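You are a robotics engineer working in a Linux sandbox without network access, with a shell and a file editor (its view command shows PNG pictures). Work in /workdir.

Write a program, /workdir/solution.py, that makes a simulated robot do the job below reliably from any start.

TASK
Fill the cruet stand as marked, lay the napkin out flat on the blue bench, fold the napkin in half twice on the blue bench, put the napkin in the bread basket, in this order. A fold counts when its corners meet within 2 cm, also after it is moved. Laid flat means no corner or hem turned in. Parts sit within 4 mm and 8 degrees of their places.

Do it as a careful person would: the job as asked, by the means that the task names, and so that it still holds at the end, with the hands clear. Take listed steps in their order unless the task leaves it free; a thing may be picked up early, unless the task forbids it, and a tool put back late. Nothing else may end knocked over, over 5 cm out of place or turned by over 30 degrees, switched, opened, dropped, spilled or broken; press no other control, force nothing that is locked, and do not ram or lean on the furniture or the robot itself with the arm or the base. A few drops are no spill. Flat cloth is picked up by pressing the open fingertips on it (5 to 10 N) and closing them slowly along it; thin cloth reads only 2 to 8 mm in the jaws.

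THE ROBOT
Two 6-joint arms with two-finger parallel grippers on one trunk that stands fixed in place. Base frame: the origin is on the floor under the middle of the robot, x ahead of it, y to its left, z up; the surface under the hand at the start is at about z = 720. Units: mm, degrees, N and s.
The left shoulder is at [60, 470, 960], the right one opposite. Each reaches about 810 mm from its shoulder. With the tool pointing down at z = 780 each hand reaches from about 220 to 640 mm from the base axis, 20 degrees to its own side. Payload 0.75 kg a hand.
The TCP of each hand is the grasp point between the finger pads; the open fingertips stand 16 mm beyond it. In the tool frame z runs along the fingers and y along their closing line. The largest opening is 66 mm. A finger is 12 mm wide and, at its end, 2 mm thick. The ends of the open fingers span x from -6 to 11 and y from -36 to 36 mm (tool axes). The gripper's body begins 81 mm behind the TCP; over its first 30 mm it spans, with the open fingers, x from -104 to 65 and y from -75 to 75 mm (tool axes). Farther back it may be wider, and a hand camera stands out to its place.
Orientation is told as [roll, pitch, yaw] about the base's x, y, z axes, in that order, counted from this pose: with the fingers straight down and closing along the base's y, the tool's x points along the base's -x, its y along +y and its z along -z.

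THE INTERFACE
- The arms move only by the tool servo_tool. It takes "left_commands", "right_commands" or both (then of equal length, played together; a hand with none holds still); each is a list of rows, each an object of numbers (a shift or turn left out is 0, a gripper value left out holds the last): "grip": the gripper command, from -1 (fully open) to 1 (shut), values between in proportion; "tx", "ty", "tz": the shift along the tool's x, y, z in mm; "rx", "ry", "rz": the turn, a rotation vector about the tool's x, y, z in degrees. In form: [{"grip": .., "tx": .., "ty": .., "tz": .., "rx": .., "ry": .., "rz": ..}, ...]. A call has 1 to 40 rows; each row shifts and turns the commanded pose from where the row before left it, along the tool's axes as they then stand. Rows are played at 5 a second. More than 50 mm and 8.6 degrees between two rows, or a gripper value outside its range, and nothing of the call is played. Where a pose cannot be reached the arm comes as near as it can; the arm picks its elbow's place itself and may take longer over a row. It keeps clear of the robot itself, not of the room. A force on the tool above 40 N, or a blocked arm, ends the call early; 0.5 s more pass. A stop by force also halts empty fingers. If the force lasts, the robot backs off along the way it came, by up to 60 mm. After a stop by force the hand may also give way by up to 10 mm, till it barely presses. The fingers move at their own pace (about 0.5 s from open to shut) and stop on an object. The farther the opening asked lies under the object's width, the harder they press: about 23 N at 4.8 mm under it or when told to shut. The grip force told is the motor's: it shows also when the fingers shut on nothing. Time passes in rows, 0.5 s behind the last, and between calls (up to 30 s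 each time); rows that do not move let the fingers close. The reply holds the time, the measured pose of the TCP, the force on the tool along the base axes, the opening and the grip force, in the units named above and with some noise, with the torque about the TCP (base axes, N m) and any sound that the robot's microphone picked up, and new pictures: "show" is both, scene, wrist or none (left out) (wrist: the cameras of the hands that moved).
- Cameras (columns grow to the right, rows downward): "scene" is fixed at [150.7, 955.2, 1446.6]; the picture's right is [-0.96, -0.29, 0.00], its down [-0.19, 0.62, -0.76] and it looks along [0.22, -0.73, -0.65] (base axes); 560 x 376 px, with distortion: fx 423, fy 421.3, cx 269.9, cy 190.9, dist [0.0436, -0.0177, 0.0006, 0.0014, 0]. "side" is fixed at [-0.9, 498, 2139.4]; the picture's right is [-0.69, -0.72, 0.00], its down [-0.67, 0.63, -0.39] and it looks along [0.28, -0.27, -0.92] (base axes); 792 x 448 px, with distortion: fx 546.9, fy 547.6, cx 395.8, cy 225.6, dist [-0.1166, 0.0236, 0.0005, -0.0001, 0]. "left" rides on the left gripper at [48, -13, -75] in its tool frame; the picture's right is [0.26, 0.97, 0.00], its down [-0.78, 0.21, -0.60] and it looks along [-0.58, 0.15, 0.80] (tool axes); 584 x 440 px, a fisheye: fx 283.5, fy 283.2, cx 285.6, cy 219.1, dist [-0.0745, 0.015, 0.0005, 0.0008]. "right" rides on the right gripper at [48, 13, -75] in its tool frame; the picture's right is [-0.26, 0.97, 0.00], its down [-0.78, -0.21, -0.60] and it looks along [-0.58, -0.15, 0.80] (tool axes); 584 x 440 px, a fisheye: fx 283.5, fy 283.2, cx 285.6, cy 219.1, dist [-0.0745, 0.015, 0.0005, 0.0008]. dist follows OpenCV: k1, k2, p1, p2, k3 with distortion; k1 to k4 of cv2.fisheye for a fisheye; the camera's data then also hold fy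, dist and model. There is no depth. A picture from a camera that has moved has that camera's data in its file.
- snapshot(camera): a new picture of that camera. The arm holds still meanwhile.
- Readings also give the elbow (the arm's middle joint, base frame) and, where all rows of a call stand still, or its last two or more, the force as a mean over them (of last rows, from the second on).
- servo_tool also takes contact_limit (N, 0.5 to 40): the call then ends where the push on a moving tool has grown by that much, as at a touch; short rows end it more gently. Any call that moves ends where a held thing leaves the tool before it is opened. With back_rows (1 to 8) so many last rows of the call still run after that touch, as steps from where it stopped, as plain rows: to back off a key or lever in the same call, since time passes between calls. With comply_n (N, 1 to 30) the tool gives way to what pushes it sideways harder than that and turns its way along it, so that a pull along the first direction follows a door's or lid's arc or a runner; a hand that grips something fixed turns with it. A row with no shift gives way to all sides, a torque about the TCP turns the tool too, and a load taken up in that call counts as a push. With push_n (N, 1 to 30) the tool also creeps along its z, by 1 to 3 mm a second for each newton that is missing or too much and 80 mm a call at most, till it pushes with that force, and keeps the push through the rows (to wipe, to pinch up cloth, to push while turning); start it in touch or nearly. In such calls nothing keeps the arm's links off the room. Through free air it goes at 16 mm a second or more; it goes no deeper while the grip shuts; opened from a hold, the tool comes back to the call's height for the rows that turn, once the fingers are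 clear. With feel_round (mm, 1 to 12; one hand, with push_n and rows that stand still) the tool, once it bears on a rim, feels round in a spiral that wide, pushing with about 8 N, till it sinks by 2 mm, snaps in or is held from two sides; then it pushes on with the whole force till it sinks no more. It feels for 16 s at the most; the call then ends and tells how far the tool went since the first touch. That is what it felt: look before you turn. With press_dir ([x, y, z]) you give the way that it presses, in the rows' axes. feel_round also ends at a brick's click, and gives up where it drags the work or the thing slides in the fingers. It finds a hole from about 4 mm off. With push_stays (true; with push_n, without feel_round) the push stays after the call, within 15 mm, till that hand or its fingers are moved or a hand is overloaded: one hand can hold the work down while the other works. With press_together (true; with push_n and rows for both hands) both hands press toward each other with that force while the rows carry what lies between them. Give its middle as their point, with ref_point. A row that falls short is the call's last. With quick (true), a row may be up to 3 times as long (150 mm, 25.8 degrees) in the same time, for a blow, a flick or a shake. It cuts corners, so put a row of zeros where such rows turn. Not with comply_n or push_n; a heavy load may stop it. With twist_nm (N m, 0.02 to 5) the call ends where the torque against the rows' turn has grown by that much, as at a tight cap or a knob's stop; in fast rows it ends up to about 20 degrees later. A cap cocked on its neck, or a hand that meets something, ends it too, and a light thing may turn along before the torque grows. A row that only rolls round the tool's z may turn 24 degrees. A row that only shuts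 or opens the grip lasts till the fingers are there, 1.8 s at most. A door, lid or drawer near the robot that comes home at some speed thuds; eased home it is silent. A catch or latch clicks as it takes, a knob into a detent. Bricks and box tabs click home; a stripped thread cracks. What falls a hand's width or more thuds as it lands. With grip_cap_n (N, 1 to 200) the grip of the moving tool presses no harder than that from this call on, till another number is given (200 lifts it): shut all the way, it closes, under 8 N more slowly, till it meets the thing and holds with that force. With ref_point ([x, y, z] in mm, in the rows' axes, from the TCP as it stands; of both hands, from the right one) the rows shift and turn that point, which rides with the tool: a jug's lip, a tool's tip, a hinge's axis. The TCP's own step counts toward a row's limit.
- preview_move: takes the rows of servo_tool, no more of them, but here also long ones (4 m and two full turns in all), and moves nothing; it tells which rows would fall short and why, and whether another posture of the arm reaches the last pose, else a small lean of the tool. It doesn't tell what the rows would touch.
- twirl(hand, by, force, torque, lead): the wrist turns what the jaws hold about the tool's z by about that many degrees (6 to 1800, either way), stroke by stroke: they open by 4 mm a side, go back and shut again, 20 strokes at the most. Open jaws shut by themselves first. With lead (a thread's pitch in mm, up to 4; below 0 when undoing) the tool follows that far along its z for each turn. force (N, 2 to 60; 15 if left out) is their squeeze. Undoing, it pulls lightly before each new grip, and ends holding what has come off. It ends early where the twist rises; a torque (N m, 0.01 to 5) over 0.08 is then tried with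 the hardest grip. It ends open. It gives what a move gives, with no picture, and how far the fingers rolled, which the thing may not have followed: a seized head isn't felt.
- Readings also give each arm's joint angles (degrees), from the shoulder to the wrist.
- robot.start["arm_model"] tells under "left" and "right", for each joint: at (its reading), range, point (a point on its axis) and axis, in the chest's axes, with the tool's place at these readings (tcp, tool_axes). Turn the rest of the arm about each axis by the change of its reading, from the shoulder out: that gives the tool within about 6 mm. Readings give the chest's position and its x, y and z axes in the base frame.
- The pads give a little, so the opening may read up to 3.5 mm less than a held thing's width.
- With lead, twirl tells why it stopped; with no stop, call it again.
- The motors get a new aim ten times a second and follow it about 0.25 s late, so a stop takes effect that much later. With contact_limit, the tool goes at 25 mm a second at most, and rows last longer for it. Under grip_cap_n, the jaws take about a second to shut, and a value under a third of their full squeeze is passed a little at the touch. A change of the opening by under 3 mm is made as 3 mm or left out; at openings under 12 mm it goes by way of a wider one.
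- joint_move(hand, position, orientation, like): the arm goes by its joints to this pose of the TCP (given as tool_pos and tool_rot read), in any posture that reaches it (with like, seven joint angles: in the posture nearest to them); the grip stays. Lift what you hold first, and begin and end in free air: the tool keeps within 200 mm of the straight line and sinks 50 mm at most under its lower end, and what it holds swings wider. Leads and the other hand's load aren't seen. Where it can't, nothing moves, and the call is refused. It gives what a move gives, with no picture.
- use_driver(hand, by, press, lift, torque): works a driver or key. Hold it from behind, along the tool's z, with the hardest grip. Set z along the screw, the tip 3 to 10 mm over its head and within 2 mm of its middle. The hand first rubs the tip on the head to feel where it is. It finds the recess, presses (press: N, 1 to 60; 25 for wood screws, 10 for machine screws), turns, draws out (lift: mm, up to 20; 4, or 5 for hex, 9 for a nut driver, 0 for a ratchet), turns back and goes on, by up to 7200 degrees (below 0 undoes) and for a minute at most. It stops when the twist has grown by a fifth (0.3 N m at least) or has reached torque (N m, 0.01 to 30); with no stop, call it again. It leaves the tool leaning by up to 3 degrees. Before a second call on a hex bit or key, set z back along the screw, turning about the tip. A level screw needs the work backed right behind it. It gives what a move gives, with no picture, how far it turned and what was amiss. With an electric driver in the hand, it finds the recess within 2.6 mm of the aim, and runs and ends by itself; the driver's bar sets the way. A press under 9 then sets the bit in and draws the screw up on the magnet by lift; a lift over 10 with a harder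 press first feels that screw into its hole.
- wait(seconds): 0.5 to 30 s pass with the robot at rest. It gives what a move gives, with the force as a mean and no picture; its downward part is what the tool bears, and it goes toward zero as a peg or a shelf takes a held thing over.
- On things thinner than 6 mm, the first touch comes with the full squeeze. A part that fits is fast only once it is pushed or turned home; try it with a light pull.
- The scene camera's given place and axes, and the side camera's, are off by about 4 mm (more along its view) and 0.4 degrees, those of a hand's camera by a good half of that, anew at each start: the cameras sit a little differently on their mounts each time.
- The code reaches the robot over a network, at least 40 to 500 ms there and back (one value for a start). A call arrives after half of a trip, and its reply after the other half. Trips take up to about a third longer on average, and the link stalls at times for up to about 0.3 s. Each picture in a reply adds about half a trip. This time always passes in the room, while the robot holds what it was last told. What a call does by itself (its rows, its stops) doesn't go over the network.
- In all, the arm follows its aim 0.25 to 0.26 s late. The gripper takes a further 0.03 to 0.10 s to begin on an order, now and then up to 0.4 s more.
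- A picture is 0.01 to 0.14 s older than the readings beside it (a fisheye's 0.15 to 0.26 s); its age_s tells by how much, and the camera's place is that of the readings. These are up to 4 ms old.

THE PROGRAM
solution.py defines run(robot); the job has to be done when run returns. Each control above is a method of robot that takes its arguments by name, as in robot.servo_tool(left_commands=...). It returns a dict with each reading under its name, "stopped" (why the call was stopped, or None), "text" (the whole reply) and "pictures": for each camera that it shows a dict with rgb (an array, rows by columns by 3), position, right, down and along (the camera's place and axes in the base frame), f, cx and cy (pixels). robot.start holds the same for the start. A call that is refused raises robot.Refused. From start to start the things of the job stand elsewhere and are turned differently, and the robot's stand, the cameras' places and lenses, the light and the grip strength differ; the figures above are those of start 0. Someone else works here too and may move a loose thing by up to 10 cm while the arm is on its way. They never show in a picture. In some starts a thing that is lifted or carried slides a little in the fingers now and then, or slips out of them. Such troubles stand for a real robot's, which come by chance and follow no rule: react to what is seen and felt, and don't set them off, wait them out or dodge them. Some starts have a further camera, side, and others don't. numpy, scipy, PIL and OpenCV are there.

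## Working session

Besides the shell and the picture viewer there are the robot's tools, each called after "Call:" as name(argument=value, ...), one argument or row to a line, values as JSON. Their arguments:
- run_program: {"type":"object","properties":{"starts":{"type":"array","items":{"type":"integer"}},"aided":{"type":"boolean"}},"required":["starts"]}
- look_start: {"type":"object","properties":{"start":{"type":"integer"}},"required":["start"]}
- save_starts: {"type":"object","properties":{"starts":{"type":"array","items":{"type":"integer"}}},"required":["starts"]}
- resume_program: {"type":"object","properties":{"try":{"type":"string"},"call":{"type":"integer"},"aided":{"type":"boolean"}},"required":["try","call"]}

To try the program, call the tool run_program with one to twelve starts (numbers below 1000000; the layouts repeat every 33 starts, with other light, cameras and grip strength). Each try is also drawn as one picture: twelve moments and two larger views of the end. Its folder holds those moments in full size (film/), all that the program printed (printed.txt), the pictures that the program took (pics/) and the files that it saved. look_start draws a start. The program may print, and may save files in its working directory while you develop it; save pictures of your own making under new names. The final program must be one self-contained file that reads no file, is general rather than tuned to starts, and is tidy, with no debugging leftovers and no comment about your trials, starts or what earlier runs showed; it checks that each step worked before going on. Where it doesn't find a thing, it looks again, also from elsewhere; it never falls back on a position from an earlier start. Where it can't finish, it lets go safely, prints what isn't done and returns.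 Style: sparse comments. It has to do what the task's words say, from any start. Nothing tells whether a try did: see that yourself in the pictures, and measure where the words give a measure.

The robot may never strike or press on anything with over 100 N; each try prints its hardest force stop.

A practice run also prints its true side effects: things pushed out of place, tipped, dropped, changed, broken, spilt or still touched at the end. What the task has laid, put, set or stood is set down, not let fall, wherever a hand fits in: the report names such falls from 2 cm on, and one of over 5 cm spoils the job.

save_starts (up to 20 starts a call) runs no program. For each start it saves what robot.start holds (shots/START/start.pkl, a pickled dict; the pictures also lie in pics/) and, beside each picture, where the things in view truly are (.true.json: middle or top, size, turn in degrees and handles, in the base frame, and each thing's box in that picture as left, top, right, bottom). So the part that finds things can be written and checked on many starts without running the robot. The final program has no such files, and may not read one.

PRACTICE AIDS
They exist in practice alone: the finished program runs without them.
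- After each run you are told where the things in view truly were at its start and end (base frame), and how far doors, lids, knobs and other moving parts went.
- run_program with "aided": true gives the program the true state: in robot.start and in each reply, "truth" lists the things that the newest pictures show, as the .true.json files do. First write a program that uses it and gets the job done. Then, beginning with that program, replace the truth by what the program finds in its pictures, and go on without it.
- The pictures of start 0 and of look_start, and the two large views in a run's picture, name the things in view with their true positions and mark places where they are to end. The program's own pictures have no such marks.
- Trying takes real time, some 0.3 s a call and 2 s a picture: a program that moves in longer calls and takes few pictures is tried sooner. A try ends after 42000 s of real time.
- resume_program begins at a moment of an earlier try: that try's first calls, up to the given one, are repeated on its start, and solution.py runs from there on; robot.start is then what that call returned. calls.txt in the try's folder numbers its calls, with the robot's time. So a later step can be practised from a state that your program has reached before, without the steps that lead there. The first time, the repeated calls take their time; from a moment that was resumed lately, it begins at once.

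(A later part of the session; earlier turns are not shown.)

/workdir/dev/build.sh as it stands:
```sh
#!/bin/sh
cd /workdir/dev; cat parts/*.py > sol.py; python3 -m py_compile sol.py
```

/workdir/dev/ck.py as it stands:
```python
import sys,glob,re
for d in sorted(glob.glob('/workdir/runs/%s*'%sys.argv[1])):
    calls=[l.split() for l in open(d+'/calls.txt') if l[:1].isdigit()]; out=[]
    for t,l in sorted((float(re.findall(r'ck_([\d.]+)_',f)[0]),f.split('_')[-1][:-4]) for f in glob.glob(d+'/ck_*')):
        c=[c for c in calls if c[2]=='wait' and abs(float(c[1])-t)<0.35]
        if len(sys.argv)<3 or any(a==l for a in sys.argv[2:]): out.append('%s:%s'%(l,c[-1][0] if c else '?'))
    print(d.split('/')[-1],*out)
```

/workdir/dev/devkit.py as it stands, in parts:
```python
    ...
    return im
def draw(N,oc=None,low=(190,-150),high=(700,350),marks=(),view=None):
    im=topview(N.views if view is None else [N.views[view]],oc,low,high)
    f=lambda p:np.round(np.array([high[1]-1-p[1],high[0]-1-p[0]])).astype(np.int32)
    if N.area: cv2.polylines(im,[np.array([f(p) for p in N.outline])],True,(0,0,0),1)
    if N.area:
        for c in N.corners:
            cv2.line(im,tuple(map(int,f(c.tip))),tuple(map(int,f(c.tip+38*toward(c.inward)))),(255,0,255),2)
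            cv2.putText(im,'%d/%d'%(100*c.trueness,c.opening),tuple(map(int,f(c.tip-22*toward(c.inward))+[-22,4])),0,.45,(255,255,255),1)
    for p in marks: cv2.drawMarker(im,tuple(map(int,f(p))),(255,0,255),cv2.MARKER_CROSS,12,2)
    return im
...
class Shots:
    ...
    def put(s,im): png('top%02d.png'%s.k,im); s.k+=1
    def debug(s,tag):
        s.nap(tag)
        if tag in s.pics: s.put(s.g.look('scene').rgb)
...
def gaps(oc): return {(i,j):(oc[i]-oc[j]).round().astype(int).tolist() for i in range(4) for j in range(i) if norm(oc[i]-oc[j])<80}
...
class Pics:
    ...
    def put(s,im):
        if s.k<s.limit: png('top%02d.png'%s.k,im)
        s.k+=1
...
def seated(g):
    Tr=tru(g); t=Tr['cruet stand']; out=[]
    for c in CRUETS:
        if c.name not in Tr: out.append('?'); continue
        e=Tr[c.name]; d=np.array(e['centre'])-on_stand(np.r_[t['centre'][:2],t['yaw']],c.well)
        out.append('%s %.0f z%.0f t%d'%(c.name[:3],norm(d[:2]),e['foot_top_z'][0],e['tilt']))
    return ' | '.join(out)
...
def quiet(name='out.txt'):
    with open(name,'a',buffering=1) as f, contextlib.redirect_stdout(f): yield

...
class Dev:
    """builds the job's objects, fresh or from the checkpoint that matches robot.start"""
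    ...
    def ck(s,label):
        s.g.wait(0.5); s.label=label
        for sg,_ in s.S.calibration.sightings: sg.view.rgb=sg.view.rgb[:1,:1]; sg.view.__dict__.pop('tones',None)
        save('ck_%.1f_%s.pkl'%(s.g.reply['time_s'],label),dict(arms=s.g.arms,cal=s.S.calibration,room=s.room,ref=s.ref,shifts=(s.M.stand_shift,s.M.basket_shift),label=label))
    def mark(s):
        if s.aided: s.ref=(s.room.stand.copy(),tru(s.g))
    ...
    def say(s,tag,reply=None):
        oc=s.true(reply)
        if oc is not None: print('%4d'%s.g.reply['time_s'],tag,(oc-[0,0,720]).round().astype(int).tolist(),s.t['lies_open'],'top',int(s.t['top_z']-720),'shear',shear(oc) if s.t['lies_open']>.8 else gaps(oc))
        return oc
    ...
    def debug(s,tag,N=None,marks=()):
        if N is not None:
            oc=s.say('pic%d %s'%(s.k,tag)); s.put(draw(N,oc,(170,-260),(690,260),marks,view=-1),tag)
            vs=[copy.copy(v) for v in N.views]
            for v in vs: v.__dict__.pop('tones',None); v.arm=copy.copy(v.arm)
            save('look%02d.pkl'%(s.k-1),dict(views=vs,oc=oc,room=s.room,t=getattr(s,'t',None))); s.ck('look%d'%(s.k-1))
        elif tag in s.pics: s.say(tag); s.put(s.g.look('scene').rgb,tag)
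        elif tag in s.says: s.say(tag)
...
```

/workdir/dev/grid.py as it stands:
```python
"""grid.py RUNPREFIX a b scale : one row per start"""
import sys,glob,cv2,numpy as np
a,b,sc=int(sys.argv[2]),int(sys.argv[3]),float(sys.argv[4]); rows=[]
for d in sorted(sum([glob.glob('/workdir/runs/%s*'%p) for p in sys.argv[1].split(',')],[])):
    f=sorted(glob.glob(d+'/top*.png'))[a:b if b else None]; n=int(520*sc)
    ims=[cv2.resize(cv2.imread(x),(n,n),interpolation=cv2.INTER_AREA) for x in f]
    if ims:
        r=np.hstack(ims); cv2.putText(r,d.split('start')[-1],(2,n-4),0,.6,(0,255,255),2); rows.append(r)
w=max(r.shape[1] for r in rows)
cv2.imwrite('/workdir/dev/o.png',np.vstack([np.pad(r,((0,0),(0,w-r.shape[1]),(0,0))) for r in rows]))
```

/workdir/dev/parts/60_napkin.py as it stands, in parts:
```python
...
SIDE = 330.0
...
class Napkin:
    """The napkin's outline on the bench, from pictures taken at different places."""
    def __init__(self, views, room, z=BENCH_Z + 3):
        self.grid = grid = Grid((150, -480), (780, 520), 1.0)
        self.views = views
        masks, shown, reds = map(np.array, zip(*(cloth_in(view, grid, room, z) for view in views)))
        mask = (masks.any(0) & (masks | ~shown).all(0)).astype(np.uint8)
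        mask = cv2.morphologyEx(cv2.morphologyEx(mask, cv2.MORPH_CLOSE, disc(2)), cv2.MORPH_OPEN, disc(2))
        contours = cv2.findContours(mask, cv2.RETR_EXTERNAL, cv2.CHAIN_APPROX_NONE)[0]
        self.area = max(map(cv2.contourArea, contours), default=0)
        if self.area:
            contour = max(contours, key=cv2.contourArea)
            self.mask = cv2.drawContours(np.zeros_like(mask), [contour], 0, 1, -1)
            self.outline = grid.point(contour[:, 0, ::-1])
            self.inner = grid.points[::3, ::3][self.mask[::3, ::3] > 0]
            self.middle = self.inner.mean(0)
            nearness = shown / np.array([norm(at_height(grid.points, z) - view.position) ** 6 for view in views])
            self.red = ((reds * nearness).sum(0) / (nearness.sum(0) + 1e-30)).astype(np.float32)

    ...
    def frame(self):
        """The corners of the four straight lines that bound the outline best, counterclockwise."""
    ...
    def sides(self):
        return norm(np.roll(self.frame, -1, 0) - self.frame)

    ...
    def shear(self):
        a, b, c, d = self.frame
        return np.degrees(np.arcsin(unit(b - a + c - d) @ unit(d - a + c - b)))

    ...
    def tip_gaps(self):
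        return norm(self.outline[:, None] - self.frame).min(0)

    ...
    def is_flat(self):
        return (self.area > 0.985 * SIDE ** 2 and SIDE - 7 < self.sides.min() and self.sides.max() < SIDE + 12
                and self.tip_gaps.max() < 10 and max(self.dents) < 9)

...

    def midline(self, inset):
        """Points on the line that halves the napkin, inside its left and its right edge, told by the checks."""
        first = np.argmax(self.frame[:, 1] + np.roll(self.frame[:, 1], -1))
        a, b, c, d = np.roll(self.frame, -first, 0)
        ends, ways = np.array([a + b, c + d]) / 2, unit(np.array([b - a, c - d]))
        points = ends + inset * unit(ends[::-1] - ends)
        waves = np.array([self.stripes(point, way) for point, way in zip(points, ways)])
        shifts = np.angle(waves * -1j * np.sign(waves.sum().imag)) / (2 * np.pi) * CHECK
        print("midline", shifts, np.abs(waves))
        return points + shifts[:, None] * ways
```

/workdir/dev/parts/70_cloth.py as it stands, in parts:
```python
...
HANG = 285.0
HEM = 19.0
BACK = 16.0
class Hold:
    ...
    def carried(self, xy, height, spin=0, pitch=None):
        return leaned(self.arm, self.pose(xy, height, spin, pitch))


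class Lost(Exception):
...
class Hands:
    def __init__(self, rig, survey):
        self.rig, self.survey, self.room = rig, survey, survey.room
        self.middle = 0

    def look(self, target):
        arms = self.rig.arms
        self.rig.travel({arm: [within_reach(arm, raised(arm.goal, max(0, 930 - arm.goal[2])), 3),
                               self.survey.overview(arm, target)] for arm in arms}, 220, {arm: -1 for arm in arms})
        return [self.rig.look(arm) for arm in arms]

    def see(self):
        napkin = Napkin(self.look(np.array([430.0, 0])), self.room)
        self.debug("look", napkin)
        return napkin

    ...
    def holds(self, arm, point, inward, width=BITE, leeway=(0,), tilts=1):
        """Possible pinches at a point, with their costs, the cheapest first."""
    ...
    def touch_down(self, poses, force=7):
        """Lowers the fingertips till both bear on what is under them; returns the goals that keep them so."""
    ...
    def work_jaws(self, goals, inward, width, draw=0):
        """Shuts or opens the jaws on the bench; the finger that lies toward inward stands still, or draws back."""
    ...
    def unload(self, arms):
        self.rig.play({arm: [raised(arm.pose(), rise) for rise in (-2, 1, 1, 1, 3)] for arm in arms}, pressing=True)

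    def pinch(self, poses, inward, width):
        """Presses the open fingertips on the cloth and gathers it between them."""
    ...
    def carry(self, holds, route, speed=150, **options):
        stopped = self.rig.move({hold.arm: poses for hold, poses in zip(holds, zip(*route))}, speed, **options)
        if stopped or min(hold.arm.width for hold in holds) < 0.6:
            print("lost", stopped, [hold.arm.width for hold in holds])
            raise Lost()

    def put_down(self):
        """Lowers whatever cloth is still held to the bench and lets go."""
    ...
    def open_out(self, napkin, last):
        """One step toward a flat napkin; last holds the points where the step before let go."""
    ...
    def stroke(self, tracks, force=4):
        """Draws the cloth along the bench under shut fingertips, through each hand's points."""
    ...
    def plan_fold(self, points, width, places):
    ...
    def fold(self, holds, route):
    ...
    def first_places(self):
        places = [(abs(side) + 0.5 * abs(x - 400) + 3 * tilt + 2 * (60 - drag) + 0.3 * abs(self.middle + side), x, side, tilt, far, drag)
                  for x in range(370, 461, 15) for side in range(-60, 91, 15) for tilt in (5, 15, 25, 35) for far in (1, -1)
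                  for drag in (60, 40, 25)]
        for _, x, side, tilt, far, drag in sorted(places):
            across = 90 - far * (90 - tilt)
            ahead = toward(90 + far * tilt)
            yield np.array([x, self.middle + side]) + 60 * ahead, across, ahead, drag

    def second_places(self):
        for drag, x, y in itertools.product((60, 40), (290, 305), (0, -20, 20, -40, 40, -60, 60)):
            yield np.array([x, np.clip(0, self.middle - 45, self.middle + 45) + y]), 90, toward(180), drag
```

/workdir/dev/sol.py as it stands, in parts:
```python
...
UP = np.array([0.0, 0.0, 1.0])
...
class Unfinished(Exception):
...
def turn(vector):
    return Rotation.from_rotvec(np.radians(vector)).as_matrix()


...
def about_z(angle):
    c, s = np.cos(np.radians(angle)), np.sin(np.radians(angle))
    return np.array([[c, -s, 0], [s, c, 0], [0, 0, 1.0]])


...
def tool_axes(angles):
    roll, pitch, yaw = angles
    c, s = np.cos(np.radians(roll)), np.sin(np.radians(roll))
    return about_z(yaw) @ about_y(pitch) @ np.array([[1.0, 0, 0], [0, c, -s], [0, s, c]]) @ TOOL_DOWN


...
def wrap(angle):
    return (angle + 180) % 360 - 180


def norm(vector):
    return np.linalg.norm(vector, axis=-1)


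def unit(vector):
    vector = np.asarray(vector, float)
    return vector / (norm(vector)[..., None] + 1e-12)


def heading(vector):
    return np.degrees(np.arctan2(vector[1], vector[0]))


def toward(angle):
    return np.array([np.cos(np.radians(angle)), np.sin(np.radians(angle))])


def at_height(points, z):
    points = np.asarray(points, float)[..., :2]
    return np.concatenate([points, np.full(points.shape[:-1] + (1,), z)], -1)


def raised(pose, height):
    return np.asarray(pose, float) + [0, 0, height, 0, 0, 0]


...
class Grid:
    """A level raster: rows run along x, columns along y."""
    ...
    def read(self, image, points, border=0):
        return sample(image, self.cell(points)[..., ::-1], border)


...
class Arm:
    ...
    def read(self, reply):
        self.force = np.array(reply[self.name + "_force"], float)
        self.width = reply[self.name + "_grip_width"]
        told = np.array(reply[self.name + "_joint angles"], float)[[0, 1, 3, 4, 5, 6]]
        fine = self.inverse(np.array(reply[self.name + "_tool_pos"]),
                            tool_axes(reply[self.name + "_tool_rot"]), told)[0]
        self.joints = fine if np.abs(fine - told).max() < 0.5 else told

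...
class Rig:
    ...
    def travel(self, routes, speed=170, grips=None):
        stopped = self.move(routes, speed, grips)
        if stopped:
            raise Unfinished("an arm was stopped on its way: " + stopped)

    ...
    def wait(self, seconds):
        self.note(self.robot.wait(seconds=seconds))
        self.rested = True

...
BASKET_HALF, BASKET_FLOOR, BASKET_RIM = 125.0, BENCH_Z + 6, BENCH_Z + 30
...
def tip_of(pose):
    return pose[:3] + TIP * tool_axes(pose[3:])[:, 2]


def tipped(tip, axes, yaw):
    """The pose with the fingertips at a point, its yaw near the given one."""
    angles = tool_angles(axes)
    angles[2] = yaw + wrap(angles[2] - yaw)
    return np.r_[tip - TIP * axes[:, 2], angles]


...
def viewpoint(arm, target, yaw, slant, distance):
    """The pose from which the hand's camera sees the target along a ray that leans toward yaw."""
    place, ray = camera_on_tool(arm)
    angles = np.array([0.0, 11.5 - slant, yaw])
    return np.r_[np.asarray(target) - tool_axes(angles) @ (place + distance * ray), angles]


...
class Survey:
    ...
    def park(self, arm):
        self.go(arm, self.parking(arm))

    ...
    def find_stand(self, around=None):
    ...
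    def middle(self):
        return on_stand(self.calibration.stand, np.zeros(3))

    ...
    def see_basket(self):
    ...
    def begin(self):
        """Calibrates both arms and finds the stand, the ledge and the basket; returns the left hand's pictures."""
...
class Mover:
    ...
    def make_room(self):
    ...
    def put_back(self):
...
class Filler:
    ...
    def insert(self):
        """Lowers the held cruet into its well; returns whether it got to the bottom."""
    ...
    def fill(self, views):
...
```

```bash
cd /workdir/dev; python3 - <<'E'
p='parts/70_cloth.py'; s=open(p).read()
s=s.replace("HEM = 19.0","HEM = 15.0")
s=s.replace("self.middle + side","side").replace("np.clip(0, self.middle - 45, self.middle + 45) + y","y").replace("        self.middle = 0\n","")
s=s.replace('''    def see(self):
        napkin = Napkin(self.look(np.array([430.0, 0])), self.room)
        self.debug("look", napkin)''','''    def see(self, tag="look"):
        napkin = Napkin(self.look(np.array([430.0, 0])), self.room)
        self.debug(tag, napkin)
        if napkin.area:
            print("   seen %.3f" % (napkin.area / SIDE ** 2), napkin.sides.round(), "%.1f" % napkin.shear, napkin.tip_gaps.round(), np.round(napkin.dents))''')
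s+='''
    def square_up(self, napkin):
        """Draws out the shorter diagonal of a sheared napkin."""
        ends = min((napkin.frame[::2], napkin.frame[1::2]), key=lambda ends: norm(ends[0] - ends[1]))
        ends = ends[np.argsort(-ends[:, 1])]
        tracks = {}
        for arm, end, way in zip(self.rig.arms, ends, unit(ends - ends[::-1])):
            start = end - max(45, (275 - end[0]) / max(-way[0], 0.5)) * way
            tracks[arm] = [start, start + 1.7 * abs(napkin.shear) * way]
        print("square up")
        self.stroke(tracks, 5)

    def flatten(self):
        last, strokes = [], 0
        for step in range(30):
            napkin = self.see()
            try:
                if not napkin.is_flat() or strokes == 3:
                    last, strokes = self.open_out(napkin, last), 0
                elif abs(napkin.shear) > 1.3:
                    strokes += 1
                    self.square_up(napkin)
                else:
                    return napkin
            except Lost:
                self.put_down()
        raise Unfinished("the napkin could not be laid flat")

    def halve(self, napkin, times):
        plan = self.plan_fold(napkin.midline(HEM, 14 if times == 1 else 3), 66, self.first_places() if times == 1 else self.second_places())
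        if plan is None:
            raise Lost()
        self.fold(*plan)
        return self.see("fold%d" % times)

    def stow(self, napkin):
        """Pinches all four layers at the loose corners, which lie far and right, and lays them in the basket."""
        rig, arm, basket, width = self.rig, self.rig.right, self.room.basket, 52
        first = np.argmax(napkin.frame @ [1, -1])
        corner, far, _, near = np.roll(napkin.frame, -first, 0)
        inward, along = toward(heading(far - corner) + 90), unit(far - corner)
        point = corner + 26 * along + (width / 2 - 8) * inward
        hold = self.holds(arm, point, heading(inward), width)[0][1]
        pose = hold.pose(point)
        pose = tipped(tip_of(pose), turn(3.3 * np.cross(at_height(inward, 0), UP)) @ tool_axes(pose[3:]), pose[5])
        self.survey.park(rig.left)
        self.pinch({arm: pose}, {arm: inward}, width)
        hold.spin = wrap(basket[2] + 180 - hold.inward)
        diagonal = unit(napkin.middle - corner)
        inside = lambda x, y: basket[:2] + about_z(basket[2])[:2, :2] @ [x, y]
        at = lambda xy, height, share=1: [hold.carried(xy, height, share * hold.spin, 0)]
        self.carry([hold], [at(hold.shut, 22, 0)], 60)
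        print("layers", arm.width)
        self.carry([hold], [at(hold.shut + 40 * diagonal, 97, 0), at(hold.shut + 80 * diagonal, 232, 0)], 100)
        self.carry([hold], [at(inside(-67, 67), 232)], 130)
        rig.wait(1)
        self.debug("over")
        self.carry([hold], [at(inside(-67, 67), 197), at(inside(-25, 25), 157), at(inside(46, -62), 26)], 90)
        goals = self.touch_down({arm: at(inside(46, -62), 11)[0]}, 3)
        self.work_jaws(goals, {arm: toward(basket[2] + 180)}, 28)
        self.unload([arm])
        rig.travel({arm: [raised(arm.goal, 70)]}, 80)

    def see_stowed(self):
        arm, basket = self.rig.right, self.room.basket
        views = [self.survey.see(arm, viewpoint(arm, at_height(basket, BASKET_FLOOR), basket[2], 5, 330))]
        napkin = Napkin(views, self.room, BASKET_FLOOR + 6)
        self.debug("stowed", napkin)
        print("   seen %.3f" % (napkin.area / SIDE ** 2), napkin.sides.round(), "%.1f" % napkin.shear, napkin.tip_gaps.round(), np.round(napkin.dents))
        return napkin
'''
open(p,'w').write(s)
p='parts/60_napkin.py'; s=open(p).read()
s=s.replace("def midline(self, inset):","def midline(self, inset, most):").replace("points + shifts[:, None] * ways","points + np.clip(shifts, -most, most)[:, None] * ways")
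s=s.replace("Grid((150, -480), (780, 520), 1.0)","Grid((150, -560), (780, 480), 1.0)")
open(p,'w').write(s)
p='devkit.py'; s=open(p).read()
s=s.replace("s.put(draw(N,oc,(170,-260),(690,260),marks,view=-1),tag)","c=np.array([430,0]) if tag[0]=='l' else N.middle.round(); h=260 if tag[0]=='l' else 195 if tag=='fold1' else 130; s.put(cv2.resize(draw(N,oc,c-h,c+h,marks,view=-1,plain=tag[0]!='l'),(520,520)),tag)")
s=s.replace("marks=(),view=None):","marks=(),view=None,plain=False):").replace("    if N.area: cv2.polylines","    if plain: return im\n    if N.area: cv2.polylines")
s=s.replace("s.ck('look%d'%(s.k-1))","s.ck('%s.%d'%(tag,s.k-1))")
s=s.replace("shear(oc) if s.t['lies_open']>.8 else gaps(oc))","'%.1f %d %d'%shear(oc) if s.t['lies_open']>.8 else gaps(oc))")
open(p,'w').write(s)
E
./build.sh; cat > ../solution.py <<'E'
import sys; sys.path.insert(0,'/workdir/dev')
from devkit import *
def run(robot):
    D=Dev(robot); g,S,M,F,H=D.g,D.S,D.M,D.F,D.H; err=''
    with quiet():
        try:
            if D.label=='start':
                V=S.begin(); D.mark(); F.fill(V); print(seated(g)); D.ck('filled')
            if D.label=='filled':
                S.park(g.left); S.see_basket(); S.park(g.right); S.find_stand(); M.make_room(); D.mark(); D.ck('room')
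            N=H.flatten(); N=H.halve(N,1); N=H.halve(N,2); S.park(g.left); S.see_basket(); H.stow(N); H.see_stowed()
            M.put_back(); D.say('end')
        except (Unfinished,Lost) as e: err=repr(e)
    print(err)
E
cat > log.sh <<'E'
#!/bin/bash
# log.sh RUN [pattern] : compact cloth log
for d in /workdir/runs/$1*; do echo "== ${d##*/}"; grep -E "${2:-^ *[0-9]+ (pic|end)|seen|^lost|^square|^layers|^midline}" $d/out.txt | sed -e 's/np.float64//g; s/, /,/g; s/\. / /g; s/\.\]/]/g; s/  */ /g' | awk '/pic|end/{printf "\n%s", $0; next} {printf " |%s", $0}' | sed -e 's/ look \[\[[^ ]*\]\]//; s/ shear//' | cut -c1-230 | tail -${3:-99}; echo; done
E
chmod +x log.sh; python3 -c "import devkit"
```

```text
(no output)
```

Call:
run_program(
  starts=[3,10,2,6,8,11],
  aided=true,
)

```text
start 3: the program ran to its end; ended at 2081 s after 1235 calls; force stops 0; side effects: cs basket was pushed out of place; picture: runs/057_start3/film.png
truly, at the start (base frame, mm): cruet stand middle [340.0, 410.0, 798.0], turned -90.0 degrees; oil flask middle [554.0, 319.0, 783.0], turned 97.0 degrees; vinegar flask middle [636.0, 497.0, 783.0], turned 106.0 degrees; salt shaker middle [333.0, 539.0, 752.0], turned 123.0 degrees; pepper shaker middle [520.0, 398.0, 752.0], turned -166.0 degrees; toothpick pot middle [446.0, 280.0, 753.0], turned 131.0 degrees; napkin middle [428.0, 91.0, 740.0], its own corners [[367.0, 78.0, 724.0], [413.0, -14.0, 723.0], [553.0, 151.0, 721.0], [368.0, 203.0, 721.0]], 24% lying open; blue bench top [490.0, 110.0, 720.0], turned -90.0 degrees; bread basket top [405.0, -210.0, 726.0], turned -90.0 degrees; bread basket middle [405.0, -210.0, 735.0], turned -90.0 degrees
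truly, at the end (base frame, mm): cruet stand middle [340.0, 410.0, 798.0], turned -90.0 degrees; oil flask middle [367.0, 453.0, 791.0], turned 61.0 degrees; vinegar flask middle [367.0, 366.0, 791.0], turned 155.0 degrees; salt shaker middle [304.0, 466.0, 760.0], turned 108.0 degrees; pepper shaker middle [303.0, 354.0, 760.0], turned -142.0 degrees; toothpick pot middle [303.0, 410.0, 761.0], turned -175.0 degrees; napkin middle [396.0, -3.0, 722.0], its own corners [[564.0, -158.0, 721.0], [554.0, 161.0, 730.0], [244.0, 153.0, 721.0], [237.0, -173.0, 724.0]], 95% lying open; blue bench top [490.0, 110.0, 720.0], turned -90.0 degrees; bread basket top [407.0, -369.0, 726.0], turned -89.0 degrees; bread basket middle [407.0, -369.0, 735.0], turned -89.0 degrees
Unfinished('the napkin could not be laid flat')

start 10: the program ran to its end; ended at 2712 s after 1993 calls; force stops 0; side effects: none; picture: runs/057_start10/film.png
truly, at the start (base frame, mm): cruet stand middle [307.0, 409.0, 798.0], turned -68.0 degrees; oil flask middle [453.0, 324.0, 783.0], turned -81.0 degrees; vinegar flask middle [499.0, 441.0, 783.0], turned -100.0 degrees; salt shaker middle [389.0, 551.0, 752.0], turned -159.0 degrees; pepper shaker middle [645.0, 436.0, 752.0], turned 19.0 degrees; toothpick pot middle [522.0, 370.0, 753.0], turned 11.0 degrees; napkin middle [316.0, 155.0, 739.0], its own corners [[247.0, 160.0, 726.0], [321.0, 50.0, 723.0], [373.0, 229.0, 736.0], [283.0, 252.0, 722.0]], 24% lying open; blue bench top [440.0, 160.0, 720.0], turned -90.0 degrees; bread basket top [355.0, -160.0, 726.0], turned -90.0 degrees; bread basket middle [355.0, -160.0, 735.0], turned -90.0 degrees
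truly, at the end (base frame, mm): cruet stand middle [302.0, 410.0, 798.0], turned -67.0 degrees; oil flask middle [310.0, 461.0, 791.0], turned -102.0 degrees; vinegar flask middle [343.0, 381.0, 791.0], turned -25.0 degrees; salt shaker middle [420.0, 616.0, 737.0], turned 50.0 degrees; pepper shaker middle [645.0, 436.0, 752.0], turned 19.0 degrees; toothpick pot middle [269.0, 395.0, 761.0], turned 46.0 degrees; napkin middle [316.0, 155.0, 739.0], its own corners [[247.0, 160.0, 726.0], [321.0, 50.0, 723.0], [373.0, 229.0, 736.0], [283.0, 252.0, 722.0]], 24% lying open; blue bench top [440.0, 160.0, 720.0], turned -90.0 degrees; bread basket top [355.0, -160.0, 726.0], turned -90.0 degrees
Unfinished('not in the cruet stand: salt shaker, pepper shaker')

start 2: the program ran to its end; ended at 2310 s after 2301 calls; force stops 0; side effects: none; picture: runs/057_start2/film.png
truly, at the start (base frame, mm): cruet stand middle [279.0, 424.0, 798.0], turned -88.0 degrees; oil flask middle [493.0, 441.0, 783.0], turned 48.0 degrees; vinegar flask middle [571.0, 541.0, 783.0], turned -44.0 degrees; salt shaker middle [413.0, 607.0, 752.0], turned -17.0 degrees; pepper shaker middle [629.0, 200.0, 752.0], turned -75.0 degrees; toothpick pot middle [655.0, 442.0, 753.0], turned -65.0 degrees; napkin middle [372.0, 159.0, 741.0], its own corners [[322.0, 189.0, 721.0], [347.0, 66.0, 722.0], [412.0, 224.0, 750.0], [400.0, 275.0, 721.0]], 19% lying open; blue bench top [440.0, 110.0, 720.0], turned -90.0 degrees; bread basket top [355.0, -210.0, 726.0], turned -90.0 degrees; bread basket middle [355.0, -210.0, 735.0], turned -90.0 degrees
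truly, at the end (base frame, mm): cruet stand middle [281.0, 424.0, 798.0], turned -88.0 degrees; oil flask middle [307.0, 469.0, 791.0], turned 1.0 degrees; vinegar flask middle [309.0, 381.0, 791.0], turned -1.0 degrees; salt shaker middle [480.0, 456.0, 752.0], turned 70.0 degrees; pepper shaker middle [629.0, 200.0, 752.0], turned -75.0 degrees; toothpick pot middle [244.0, 422.0, 761.0], turned -96.0 degrees; napkin middle [372.0, 159.0, 741.0], its own corners [[322.0, 189.0, 721.0], [347.0, 66.0, 722.0], [412.0, 224.0, 750.0], [400.0, 275.0, 721.0]], 19% lying open; blue bench top [440.0, 110.0, 720.0], turned -90.0 degrees; bread basket top [355.0, -210.0, 726.0], turned -90.0 degrees
Unfinished('not in the cruet stand: salt shaker, pepper shaker')

start 6: the program ran to its end; ended at 913 s after 547 calls; force stops 0; side effects: none; picture: runs/057_start6/film.png
truly, at the start (base frame, mm): cruet stand middle [321.0, 403.0, 798.0], turned 102.0 degrees; oil flask middle [464.0, 512.0, 783.0], turned 124.0 degrees; vinegar flask middle [542.0, 375.0, 783.0], turned 168.0 degrees; salt shaker middle [612.0, 514.0, 752.0], turned 166.0 degrees; pepper shaker middle [466.0, 321.0, 752.0], turned -73.0 degrees; toothpick pot middle [386.0, 589.0, 753.0], turned -12.0 degrees; napkin middle [385.0, 96.0, 739.0], its own corners [[314.0, 96.0, 727.0], [384.0, 0.0, 722.0], [414.0, 134.0, 765.0], [325.0, 212.0, 722.0]], 27% lying open; blue bench top [440.0, 160.0, 720.0], turned -90.0 degrees; bread basket top [355.0, -160.0, 726.0], turned -90.0 degrees; bread basket middle [355.0, -160.0, 735.0], turned -90.0 degrees
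truly, at the end (base frame, mm): cruet stand middle [321.0, 403.0, 798.0], turned 102.0 degrees; oil flask middle [301.0, 356.0, 791.0], turned -158.0 degrees; vinegar flask middle [284.0, 440.0, 791.0], turned 132.0 degrees; salt shaker middle [369.0, 355.0, 760.0], turned 10.0 degrees; pepper shaker middle [345.0, 464.0, 760.0], turned -124.0 degrees; toothpick pot middle [356.0, 410.0, 761.0], turned -123.0 degrees; napkin middle [343.0, -152.0, 740.0], its own corners [[385.0, -6.0, 721.0], [437.0, -247.0, 727.0], [444.0, -200.0, 727.0], [413.0, -243.0, 731.0]], 25% lying open; blue bench top [440.0, 160.0, 720.0], turned -90.0 degrees; bread basket top [358.0, -159.0, 726.0], turned -90.0 degrees

start 8: the program ran to its end; ended at 1518 s after 1024 calls; force stops 0; side effects: none; picture: runs/057_start8/film.png
truly, at the start (base frame, mm): cruet stand middle [321.0, 403.0, 798.0], turned -84.0 degrees; oil flask middle [387.0, 566.0, 783.0], turned 9.0 degrees; vinegar flask middle [448.0, 458.0, 783.0], turned -168.0 degrees; salt shaker middle [500.0, 372.0, 752.0], turned 114.0 degrees; pepper shaker middle [546.0, 271.0, 752.0], turned 164.0 degrees; toothpick pot middle [487.0, 537.0, 753.0], turned 34.0 degrees; napkin middle [419.0, 93.0, 740.0], its own corners [[357.0, 101.0, 721.0], [449.0, 6.0, 721.0], [428.0, 176.0, 748.0], [354.0, 200.0, 721.0]], 20% lying open; blue bench top [490.0, 110.0, 720.0], turned -90.0 degrees; bread basket top [405.0, -210.0, 726.0], turned -90.0 degrees; bread basket middle [405.0, -210.0, 735.0], turned -90.0 degrees
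truly, at the end (base frame, mm): cruet stand middle [320.0, 403.0, 798.0], turned -84.0 degrees; oil flask middle [343.0, 450.0, 791.0], turned -19.0 degrees; vinegar flask middle [351.0, 364.0, 791.0], turned -156.0 degrees; salt shaker middle [276.0, 455.0, 760.0], turned 82.0 degrees; pepper shaker middle [290.0, 345.0, 760.0], turned -162.0 degrees; toothpick pot middle [283.0, 399.0, 761.0], turned 58.0 degrees; napkin middle [395.0, -175.0, 735.0], its own corners [[444.0, -65.0, 721.0], [441.0, -83.0, 721.0], [486.0, -299.0, 732.0], [499.0, -259.0, 727.0]], 30% lying open; blue bench top [490.0, 110.0, 720.0], turned -90.0 degrees; bread basket top [409.0, -208.0, 726.0], turned -91.0 degrees

start 11: the program ran to its end; ended at 3052 s after 2263 calls; force stops 0; side effects: none; picture: runs/057_start11/film.png
truly, at the start (base frame, mm): cruet stand middle [263.0, 393.0, 798.0], turned -91.0 degrees; oil flask middle [389.0, 411.0, 783.0], turned 142.0 degrees; vinegar flask middle [496.0, 272.0, 783.0], turned 36.0 degrees; salt shaker middle [637.0, 253.0, 752.0], turned 88.0 degrees; pepper shaker middle [538.0, 450.0, 752.0], turned 63.0 degrees; toothpick pot middle [360.0, 226.0, 753.0], turned -112.0 degrees; napkin middle [397.0, 38.0, 740.0], its own corners [[338.0, 40.0, 727.0], [442.0, -43.0, 723.0], [403.0, 93.0, 762.0], [340.0, 157.0, 721.0]], 19% lying open; blue bench top [440.0, 60.0, 720.0], turned -90.0 degrees; bread basket top [355.0, -260.0, 726.0], turned -90.0 degrees; bread basket middle [355.0, -260.0, 735.0], turned -90.0 degrees
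truly, at the end (base frame, mm): cruet stand middle [277.0, 393.0, 798.0], turned -91.0 degrees; oil flask middle [304.0, 437.0, 791.0], turned 175.0 degrees; vinegar flask middle [303.0, 351.0, 791.0], turned 104.0 degrees; salt shaker middle [470.0, 320.0, 752.0], turned 93.0 degrees; pepper shaker middle [538.0, 450.0, 752.0], turned 63.0 degrees; toothpick pot middle [240.0, 395.0, 761.0], turned 129.0 degrees; napkin middle [397.0, 38.0, 740.0], its own corners [[338.0, 40.0, 727.0], [442.0, -43.0, 723.0], [403.0, 93.0, 762.0], [340.0, 157.0, 721.0]], 19% lying open; blue bench top [440.0, 60.0, 720.0], turned -90.0 degrees; bread basket top [355.0, -260.0, 726.0], turned -90.0 degrees; bread basket middle [355.0, -260.0, 735.0], turned -90.0 degrees
Unfinished('not in the cruet stand: salt shaker, pepper shaker')
```

```bash
cd /workdir; for s in 2 11 10; do echo "== $s"; grep -v "^plan\|^   well\|^OFF\|^off" runs/057_start$s/out.txt | awk '/check salt/{f=1} f' | head -26 | cut -c1-62 | sed 's/  */ /g' | paste -sd'|'; done; cd dev; ./log.sh 057_start6 "" 6; ./log.sh 057_start8 "" 7
```

```text
== 2
check salt shaker [ 0.1 -0.6 0. ]|hover [-0.1 -0.1 0. ] [0. 1.] 0.8863636363636364|width 33.0 [ 0.5 0.4 -0. -0.2 0.1 0. ]|held 0.9226807946882417|place 6.4 [242.4 482.2 783.3 0. -20. -76.3]|slide 0.0 0.66|aim 70 0.81|aim 70 0.78|aim 70 0.81|in [-1.3 -3.1 31.8 -0. 0.5 0.5]|aim 70 0.88|aim 71 0.88|in [ 6.5 -0.1 17.8 1.3 0.3 -0.7]|aim 70 0.96|aim 70 0.96|in [ 6.4 3.9 12.7 1.1 0.3 -0.6]|set down at -6|check salt shaker [2.3 2.1 0. ]|hover [0.4 0.2 0. ] [0. 0.9] 0.8863636363636364|width 33.0 [ 0.3 0.3 -1.4 0.1 -0.2 -0.1]|held -0.12040335959490085|place 4.6 [242.9 481.5 781.5 0. -20. -76.3]|slide -0.5 0.5|aim 70 0.85|aim 70 0.81|aim 72 0.82
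== 11
check salt shaker [2.5 1.5 0. ]|hover [-0.1 -0.5 0. ] [0. 0.2] 0.9545454545454546|width 32.6 [-1.6 -0.2 -2.6 0.1 0.2 -0.1]|held 1.106694475946099|place 3.4 [249.3 452.5 780.3 0. -20. -65.8]|slide 0.0 0.83|aim 74 0.88|aim 73 0.92|aim 73 0.91|in [-2.4 -1.3 34.3 0. -0.5 0.1]|aim 71 0.95|aim 71 0.95|in [ 7. -0.8 20.2 1.2 -0.3 -0.6]|aim 74 1.0|aim 69 0.95|in [ 6.2 2.9 16.3 1.5 -0.1 -0.7]|set down at -6|check salt shaker [1. 0.6 0. ]|hover [ 0.5 -0.2 0. ] [0. 0.] 0.9772727272727273|width 32.6 [ 0.3 -0.4 -0.3 -0. -0.1 -0.3]|held 1.2576564788091138|place 5.8 [250.1 450.6 782.7 0. -20. -66. ]|slide -0.5 0.79|aim 71 0.95|aim 71 0.95|aim 67 0.57
== 10
check salt shaker [-0.5 0.1 0. ]|hover [-0.2 -0.1 0. ] [0. 1.] 0.8863636363636364|width 33.0 [ 2.2 -0.5 1.4 0.1 -0.4 -0.3]|held 2.757478424349983|place 7.1 [256.6 448.3 784.7 0. -20. 43.7]|slide 0.5 0.7|aim 66 0.9|aim 64 0.94|aim 59 0.93|in [ 0.9 -0.3 2. -0.3 0.3 0.2]|down [ 1.2 -0.5 13.1 -0.3 0.2 0.2]|aim 72 0.94|aim 67 0.91|in [-1.3 -0.5 11.4 0.2 -0.1 -0.4]|aim 71 1.0|aim 71 0.94|in [ 1.4 0.3 7.3 0.2 -0.2 0.1]|set down at -6|check salt shaker [ 0.3 -0.2 0. ]|hover [0.4 0.4 0. ] [0. 0.8] 0.9545454545454546|width 32.9 [-0. -0.5 0.7 0.1 -0.3 -0.1]|held 0.5384232176511343|place 6.9 [256.1 448. 783.8 0. -20. 43.7]|slide 0.0 0.81|aim 77 0.92|aim 74 0.96
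== 057_start6
 674 pic6 0.96 top 14 -1.3 322 322 | seen 0.995 [323 331 329 335] -1.9 [ 5 12 4 1] [8 6]
 722 pic7 0.97 top 9 -1.4 327 329 | seen 1.001 [329 336 325 330] -0.9 [6 5 1 0] [6 5] |midline [2.9 3.1] [1.4 1.5]
 772 pic8 fold1 [[243,-75,7],[574,-62,8],[591,-43,1],[263,-74,1]] 0.51 top 15 {(2,1): [17,20,-7],(3,0): [20,1,-6]} | seen 0.519 [346 176 336 158] 0.0 [ 6 14 3 3] [11 5] |midline [-2.6 4.9] [1.5 1.5]
 822 pic9 fold2 [[413,-81,1],[421,-79,10],[448,-42,4],[407,-72,2]] 0.28 top 22 {(1,0): [8,2,9],(2,0): [35,39,3],(2,1): [27,37,-6],(3,0): [-6,9,1],(3,1): [-14,7,-8],(3,2): [-41,-30,-2]} | seen 0.284 [180 171 175 180] 4.7 [ 9 14 9 5
 878 pic10 stowed [[382,-221,1],[429,-461,7],[438,-414,7],[407,-456,12]] 0.25 top 52 {(2,1): [9,47,0],(3,1): [-22,5,5],(3,2): [-31,-42,5]} | seen 0.252 [225 45 246 215] -21.1 [ 3 13 1 24] [11 24]
 912 end [[384,-5,1],[435,-246,7],[442,-199,7],[411,-242,11]] 0.25 top 52 {(2,1): [7,47,0],(3,1): [-24,4,4],(3,2): [-31,-43,4]}

== 057_start8
1266 pic20 0.95 top 14 0.4 316 323 | seen 0.990 [333 327 320 336] -0.3 [ 2 4 11 10] [8 5]
1315 pic21 0.96 top 18 -1.5 315 325 | seen 0.981 [327 330 318 336] 1.0 [ 6 6 10 9] [8 4]
1360 pic22 0.97 top 10 -0.4 325 328 | seen 1.008 [329 333 332 332] 0.9 [3 4 8 5] [5 4] |midline [3.5 0.1] [1.5 1.5]
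1406 pic23 fold1 [[256,-84,1],[259,-85,6],[586,-62,4],[588,-60,1]] 0.5 top 13 {(1,0): [3,-1,5],(3,2): [2,2,-3]} | seen 0.511 [336 167 336 165] -0.1 [5 7 0 3] [5 3] |midline [-0.9 1.7] [1.5 1.5]
1441 pic24 fold2 [[455,-76,3],[442,-76,1],[466,-69,6],[490,-41,1]] 0.29 top 26 {(1,0): [-13,0,-2],(2,0): [11,7,3],(2,1): [24,7,5],(3,0): [35,34,-2],(3,1): [48,34,0],(3,2): [24,27,-5]} | seen 0.238 [149 170 196 180] 11.3 [9 7 0 3] 
1490 pic25 stowed [[446,-217,3],[443,-230,0],[492,-460,12],[504,-421,7]] 0.32 top 41 {(1,0): [-3,-13,-3],(3,2): [12,39,-5]} | seen 0.303 [235 262 132 145] -24.4 [ 1 21 2 2] [ 8 13]
1517 end [[449,-64,1],[446,-82,1],[493,-297,12],[505,-257,7]] 0.3 top 37 {(1,0): [-3,-18,0],(3,2): [13,40,-5]}
```

```bash
cd /workdir/dev; python3 grid.py 057_start6,057_start8 -4 0 0.75; grep -E "^fold|^touch|^pinch|^\[" ../runs/057_start6/out.txt | tail -10 | sed 's/array//g; s/  */ /g' | cut -c1-130;  grep -E "^fold|^touch|^pinch|^\[" ../runs/057_start8/out.txt | tail -10| sed 's/array//g; s/  */ /g' | cut -c1-130; python3 ck.py 057_start8 fold1.23 look.22 fold2.24;  python3 ck.py 057_start6 fold1.8 look.7 fold2.9
```

```text
fold (([409.8, 74.8]), 5, ([-0.1, 1. ]), 60) [(-89, 0), (91, 0)]
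touch [([-2.2, 1.5, -3. ]), ([-1.8, -1.8, -3.6])]
pinch [(2.6, ([468.6, 154.7, 724.2])), (2.9, ([ 469.2, -147.4, 722. ]))]
[2.6, 2.9]
fold (([290, 0]), 90, ([-1., 0.]), 60) [(-89, -12), (-89, 0)]
touch [([-1. , 1.5, -1. ]), ([-0.7, -0.9, -3.2])]
pinch [(2.6, ([410.1, 77.3, 727.7])), (2.3, ([410.3, -62.4, 720.9]))]
[2.6, 2.3]
touch [([-2.2, -2.7, -3.1])]
pinch [(3.5, ([395.4, -51.9, 726.2]))]
fold (([409.8, 59.8]), 5, ([-0.1, 1. ]), 60) [(-91, 0), (89, 0)]
touch [([ 0.7, 0.9, -6.1]), ([ 0.2, -0. , -3.3])]
pinch [(1.8, ([472.9, 149.1, 719. ])), (2.3, ([ 467.3, -149.3, 723.8]))]
[1.8, 2.3]
fold (([290, 0]), 90, ([-1., 0.]), 60) [(-87, -12), (-87, 0)]
touch [([ 0.1, -0.4, -4.5]), ([-1.1, -1.1, -2.7])]
pinch [(2.3, ([412.4, 75.1, 725.2])), (2.8, ([412.8, -59.6, 725.4]))]
[2.3, 2.8]
touch [([-0. , -1.3, -0.8])]
pinch [(3.0, ([401.7, -36.8, 723.8]))]
057_start8 look.22:? fold1.23:? fold2.24:?
057_start6 look.7:? fold1.8:? fold2.9:?
```

View /workdir/dev/o.png

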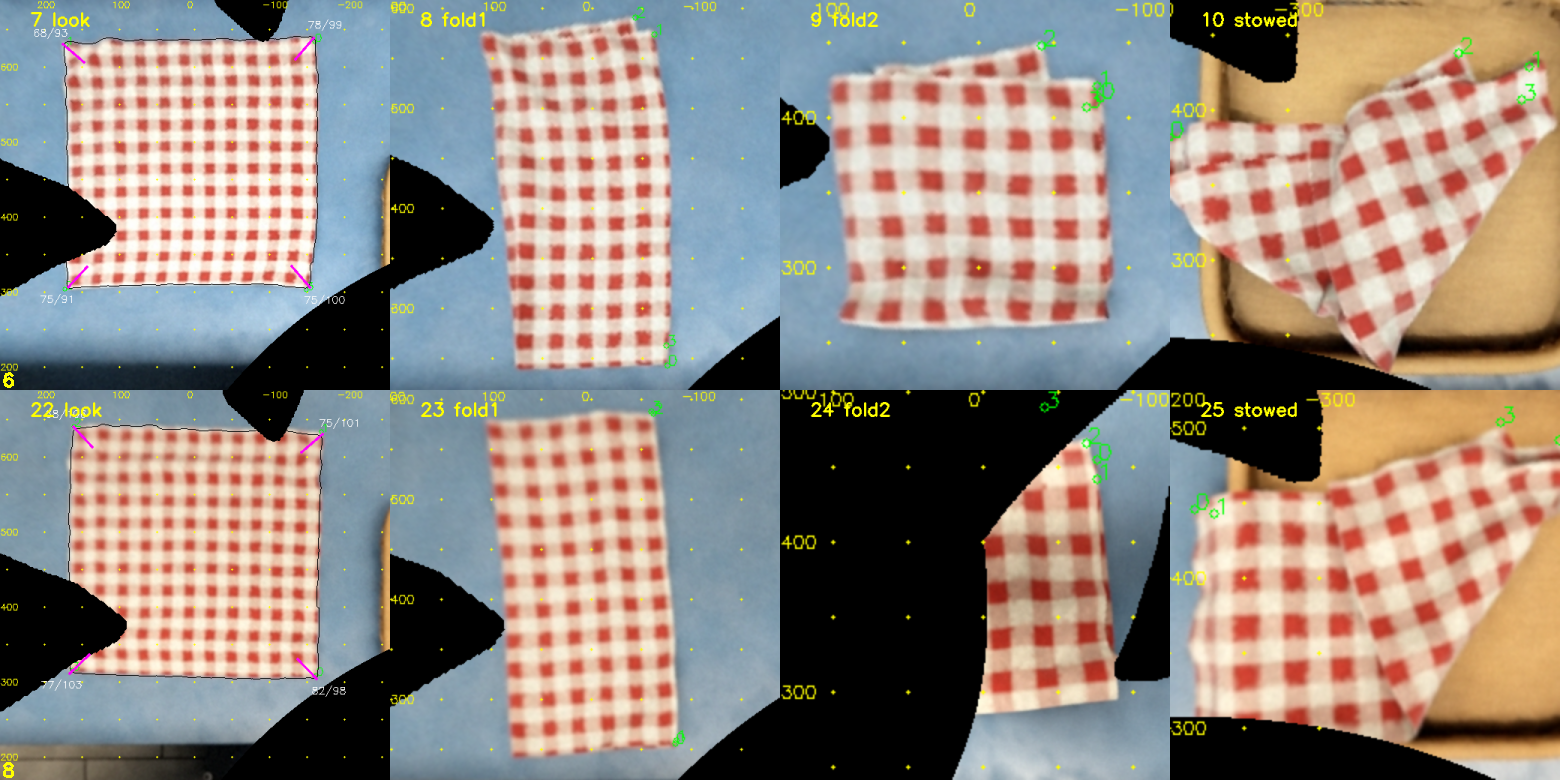

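```bash
cd /workdir/dev; ls ../runs/057_start8/ck_* | tail -30 | grep "fold1\|look.22"; awk '$2>1403 && $2<1409' ../runs/057_start8/calls.txt | paste -sd'|'; grep "OFF" ../runs/057_start8/out.txt | tail -4 | cut -c1-140; awk '$2>1432 && $2<1442' ../runs/057_start8/calls.txt | paste -sd'|'; grep -h "pinch\|^\[\|touch" ../runs/04[01]_start0/printed.txt | cut -c1-150 | head
```

```text
../runs/057_start8/ck_1362.0_look.22.pkl
../runs/057_start8/ck_1408.7_fold1.23.pkl
951 1405.6 s servo_tool|952 1406.7 s wait|953 1406.8 s snapshot|954 1407.0 s snapshot|955 1407.5 s snapshot|956 1408.7 s wait
OFF right 1448.0 [ 288.5 -406.1 1090.9    0.    -4.9   15.6] [  3.8  99.4 -37.1   2.3   1.9 -46.8] 33
OFF left 1450.6 [ 380.  520. 1080.    0.    0.    0.] [-13.8 -87.3 -25.7  -0.2   0.   -8.7] 32
OFF right 1453.8 [429.5 -40.  799.    3.3   0.   77.4] [-1.9  0.5 -2.6 -0.1 -0.  -6.5] 13
OFF left 1517.8 [ 380.  520. 1080.    0.    0.    0.] [ -8.6 -41.   -5.2  -0.2  -1.1  -0.3] 32
967 1432.2 s servo_tool|968 1434.0 s servo_tool|969 1436.6 s servo_tool|970 1438.0 s servo_tool|971 1439.1 s servo_tool|972 1440.4 s servo_tool|973 1441.5 s wait|974 1441.6 s snapshot|975 1441.8 s snapshot
[(2.9, np.float64(729.5)), (2.9, np.float64(730.0))]
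[30, 10] [103, 91] 26; [27, 13] [150, 148] 26; [33, 16] [160, 152] 26; [38, 19] [169, 154] 26; [33, 19] [180, 152] 26; [28, 20] [171, 149] 26; [27, 22
```

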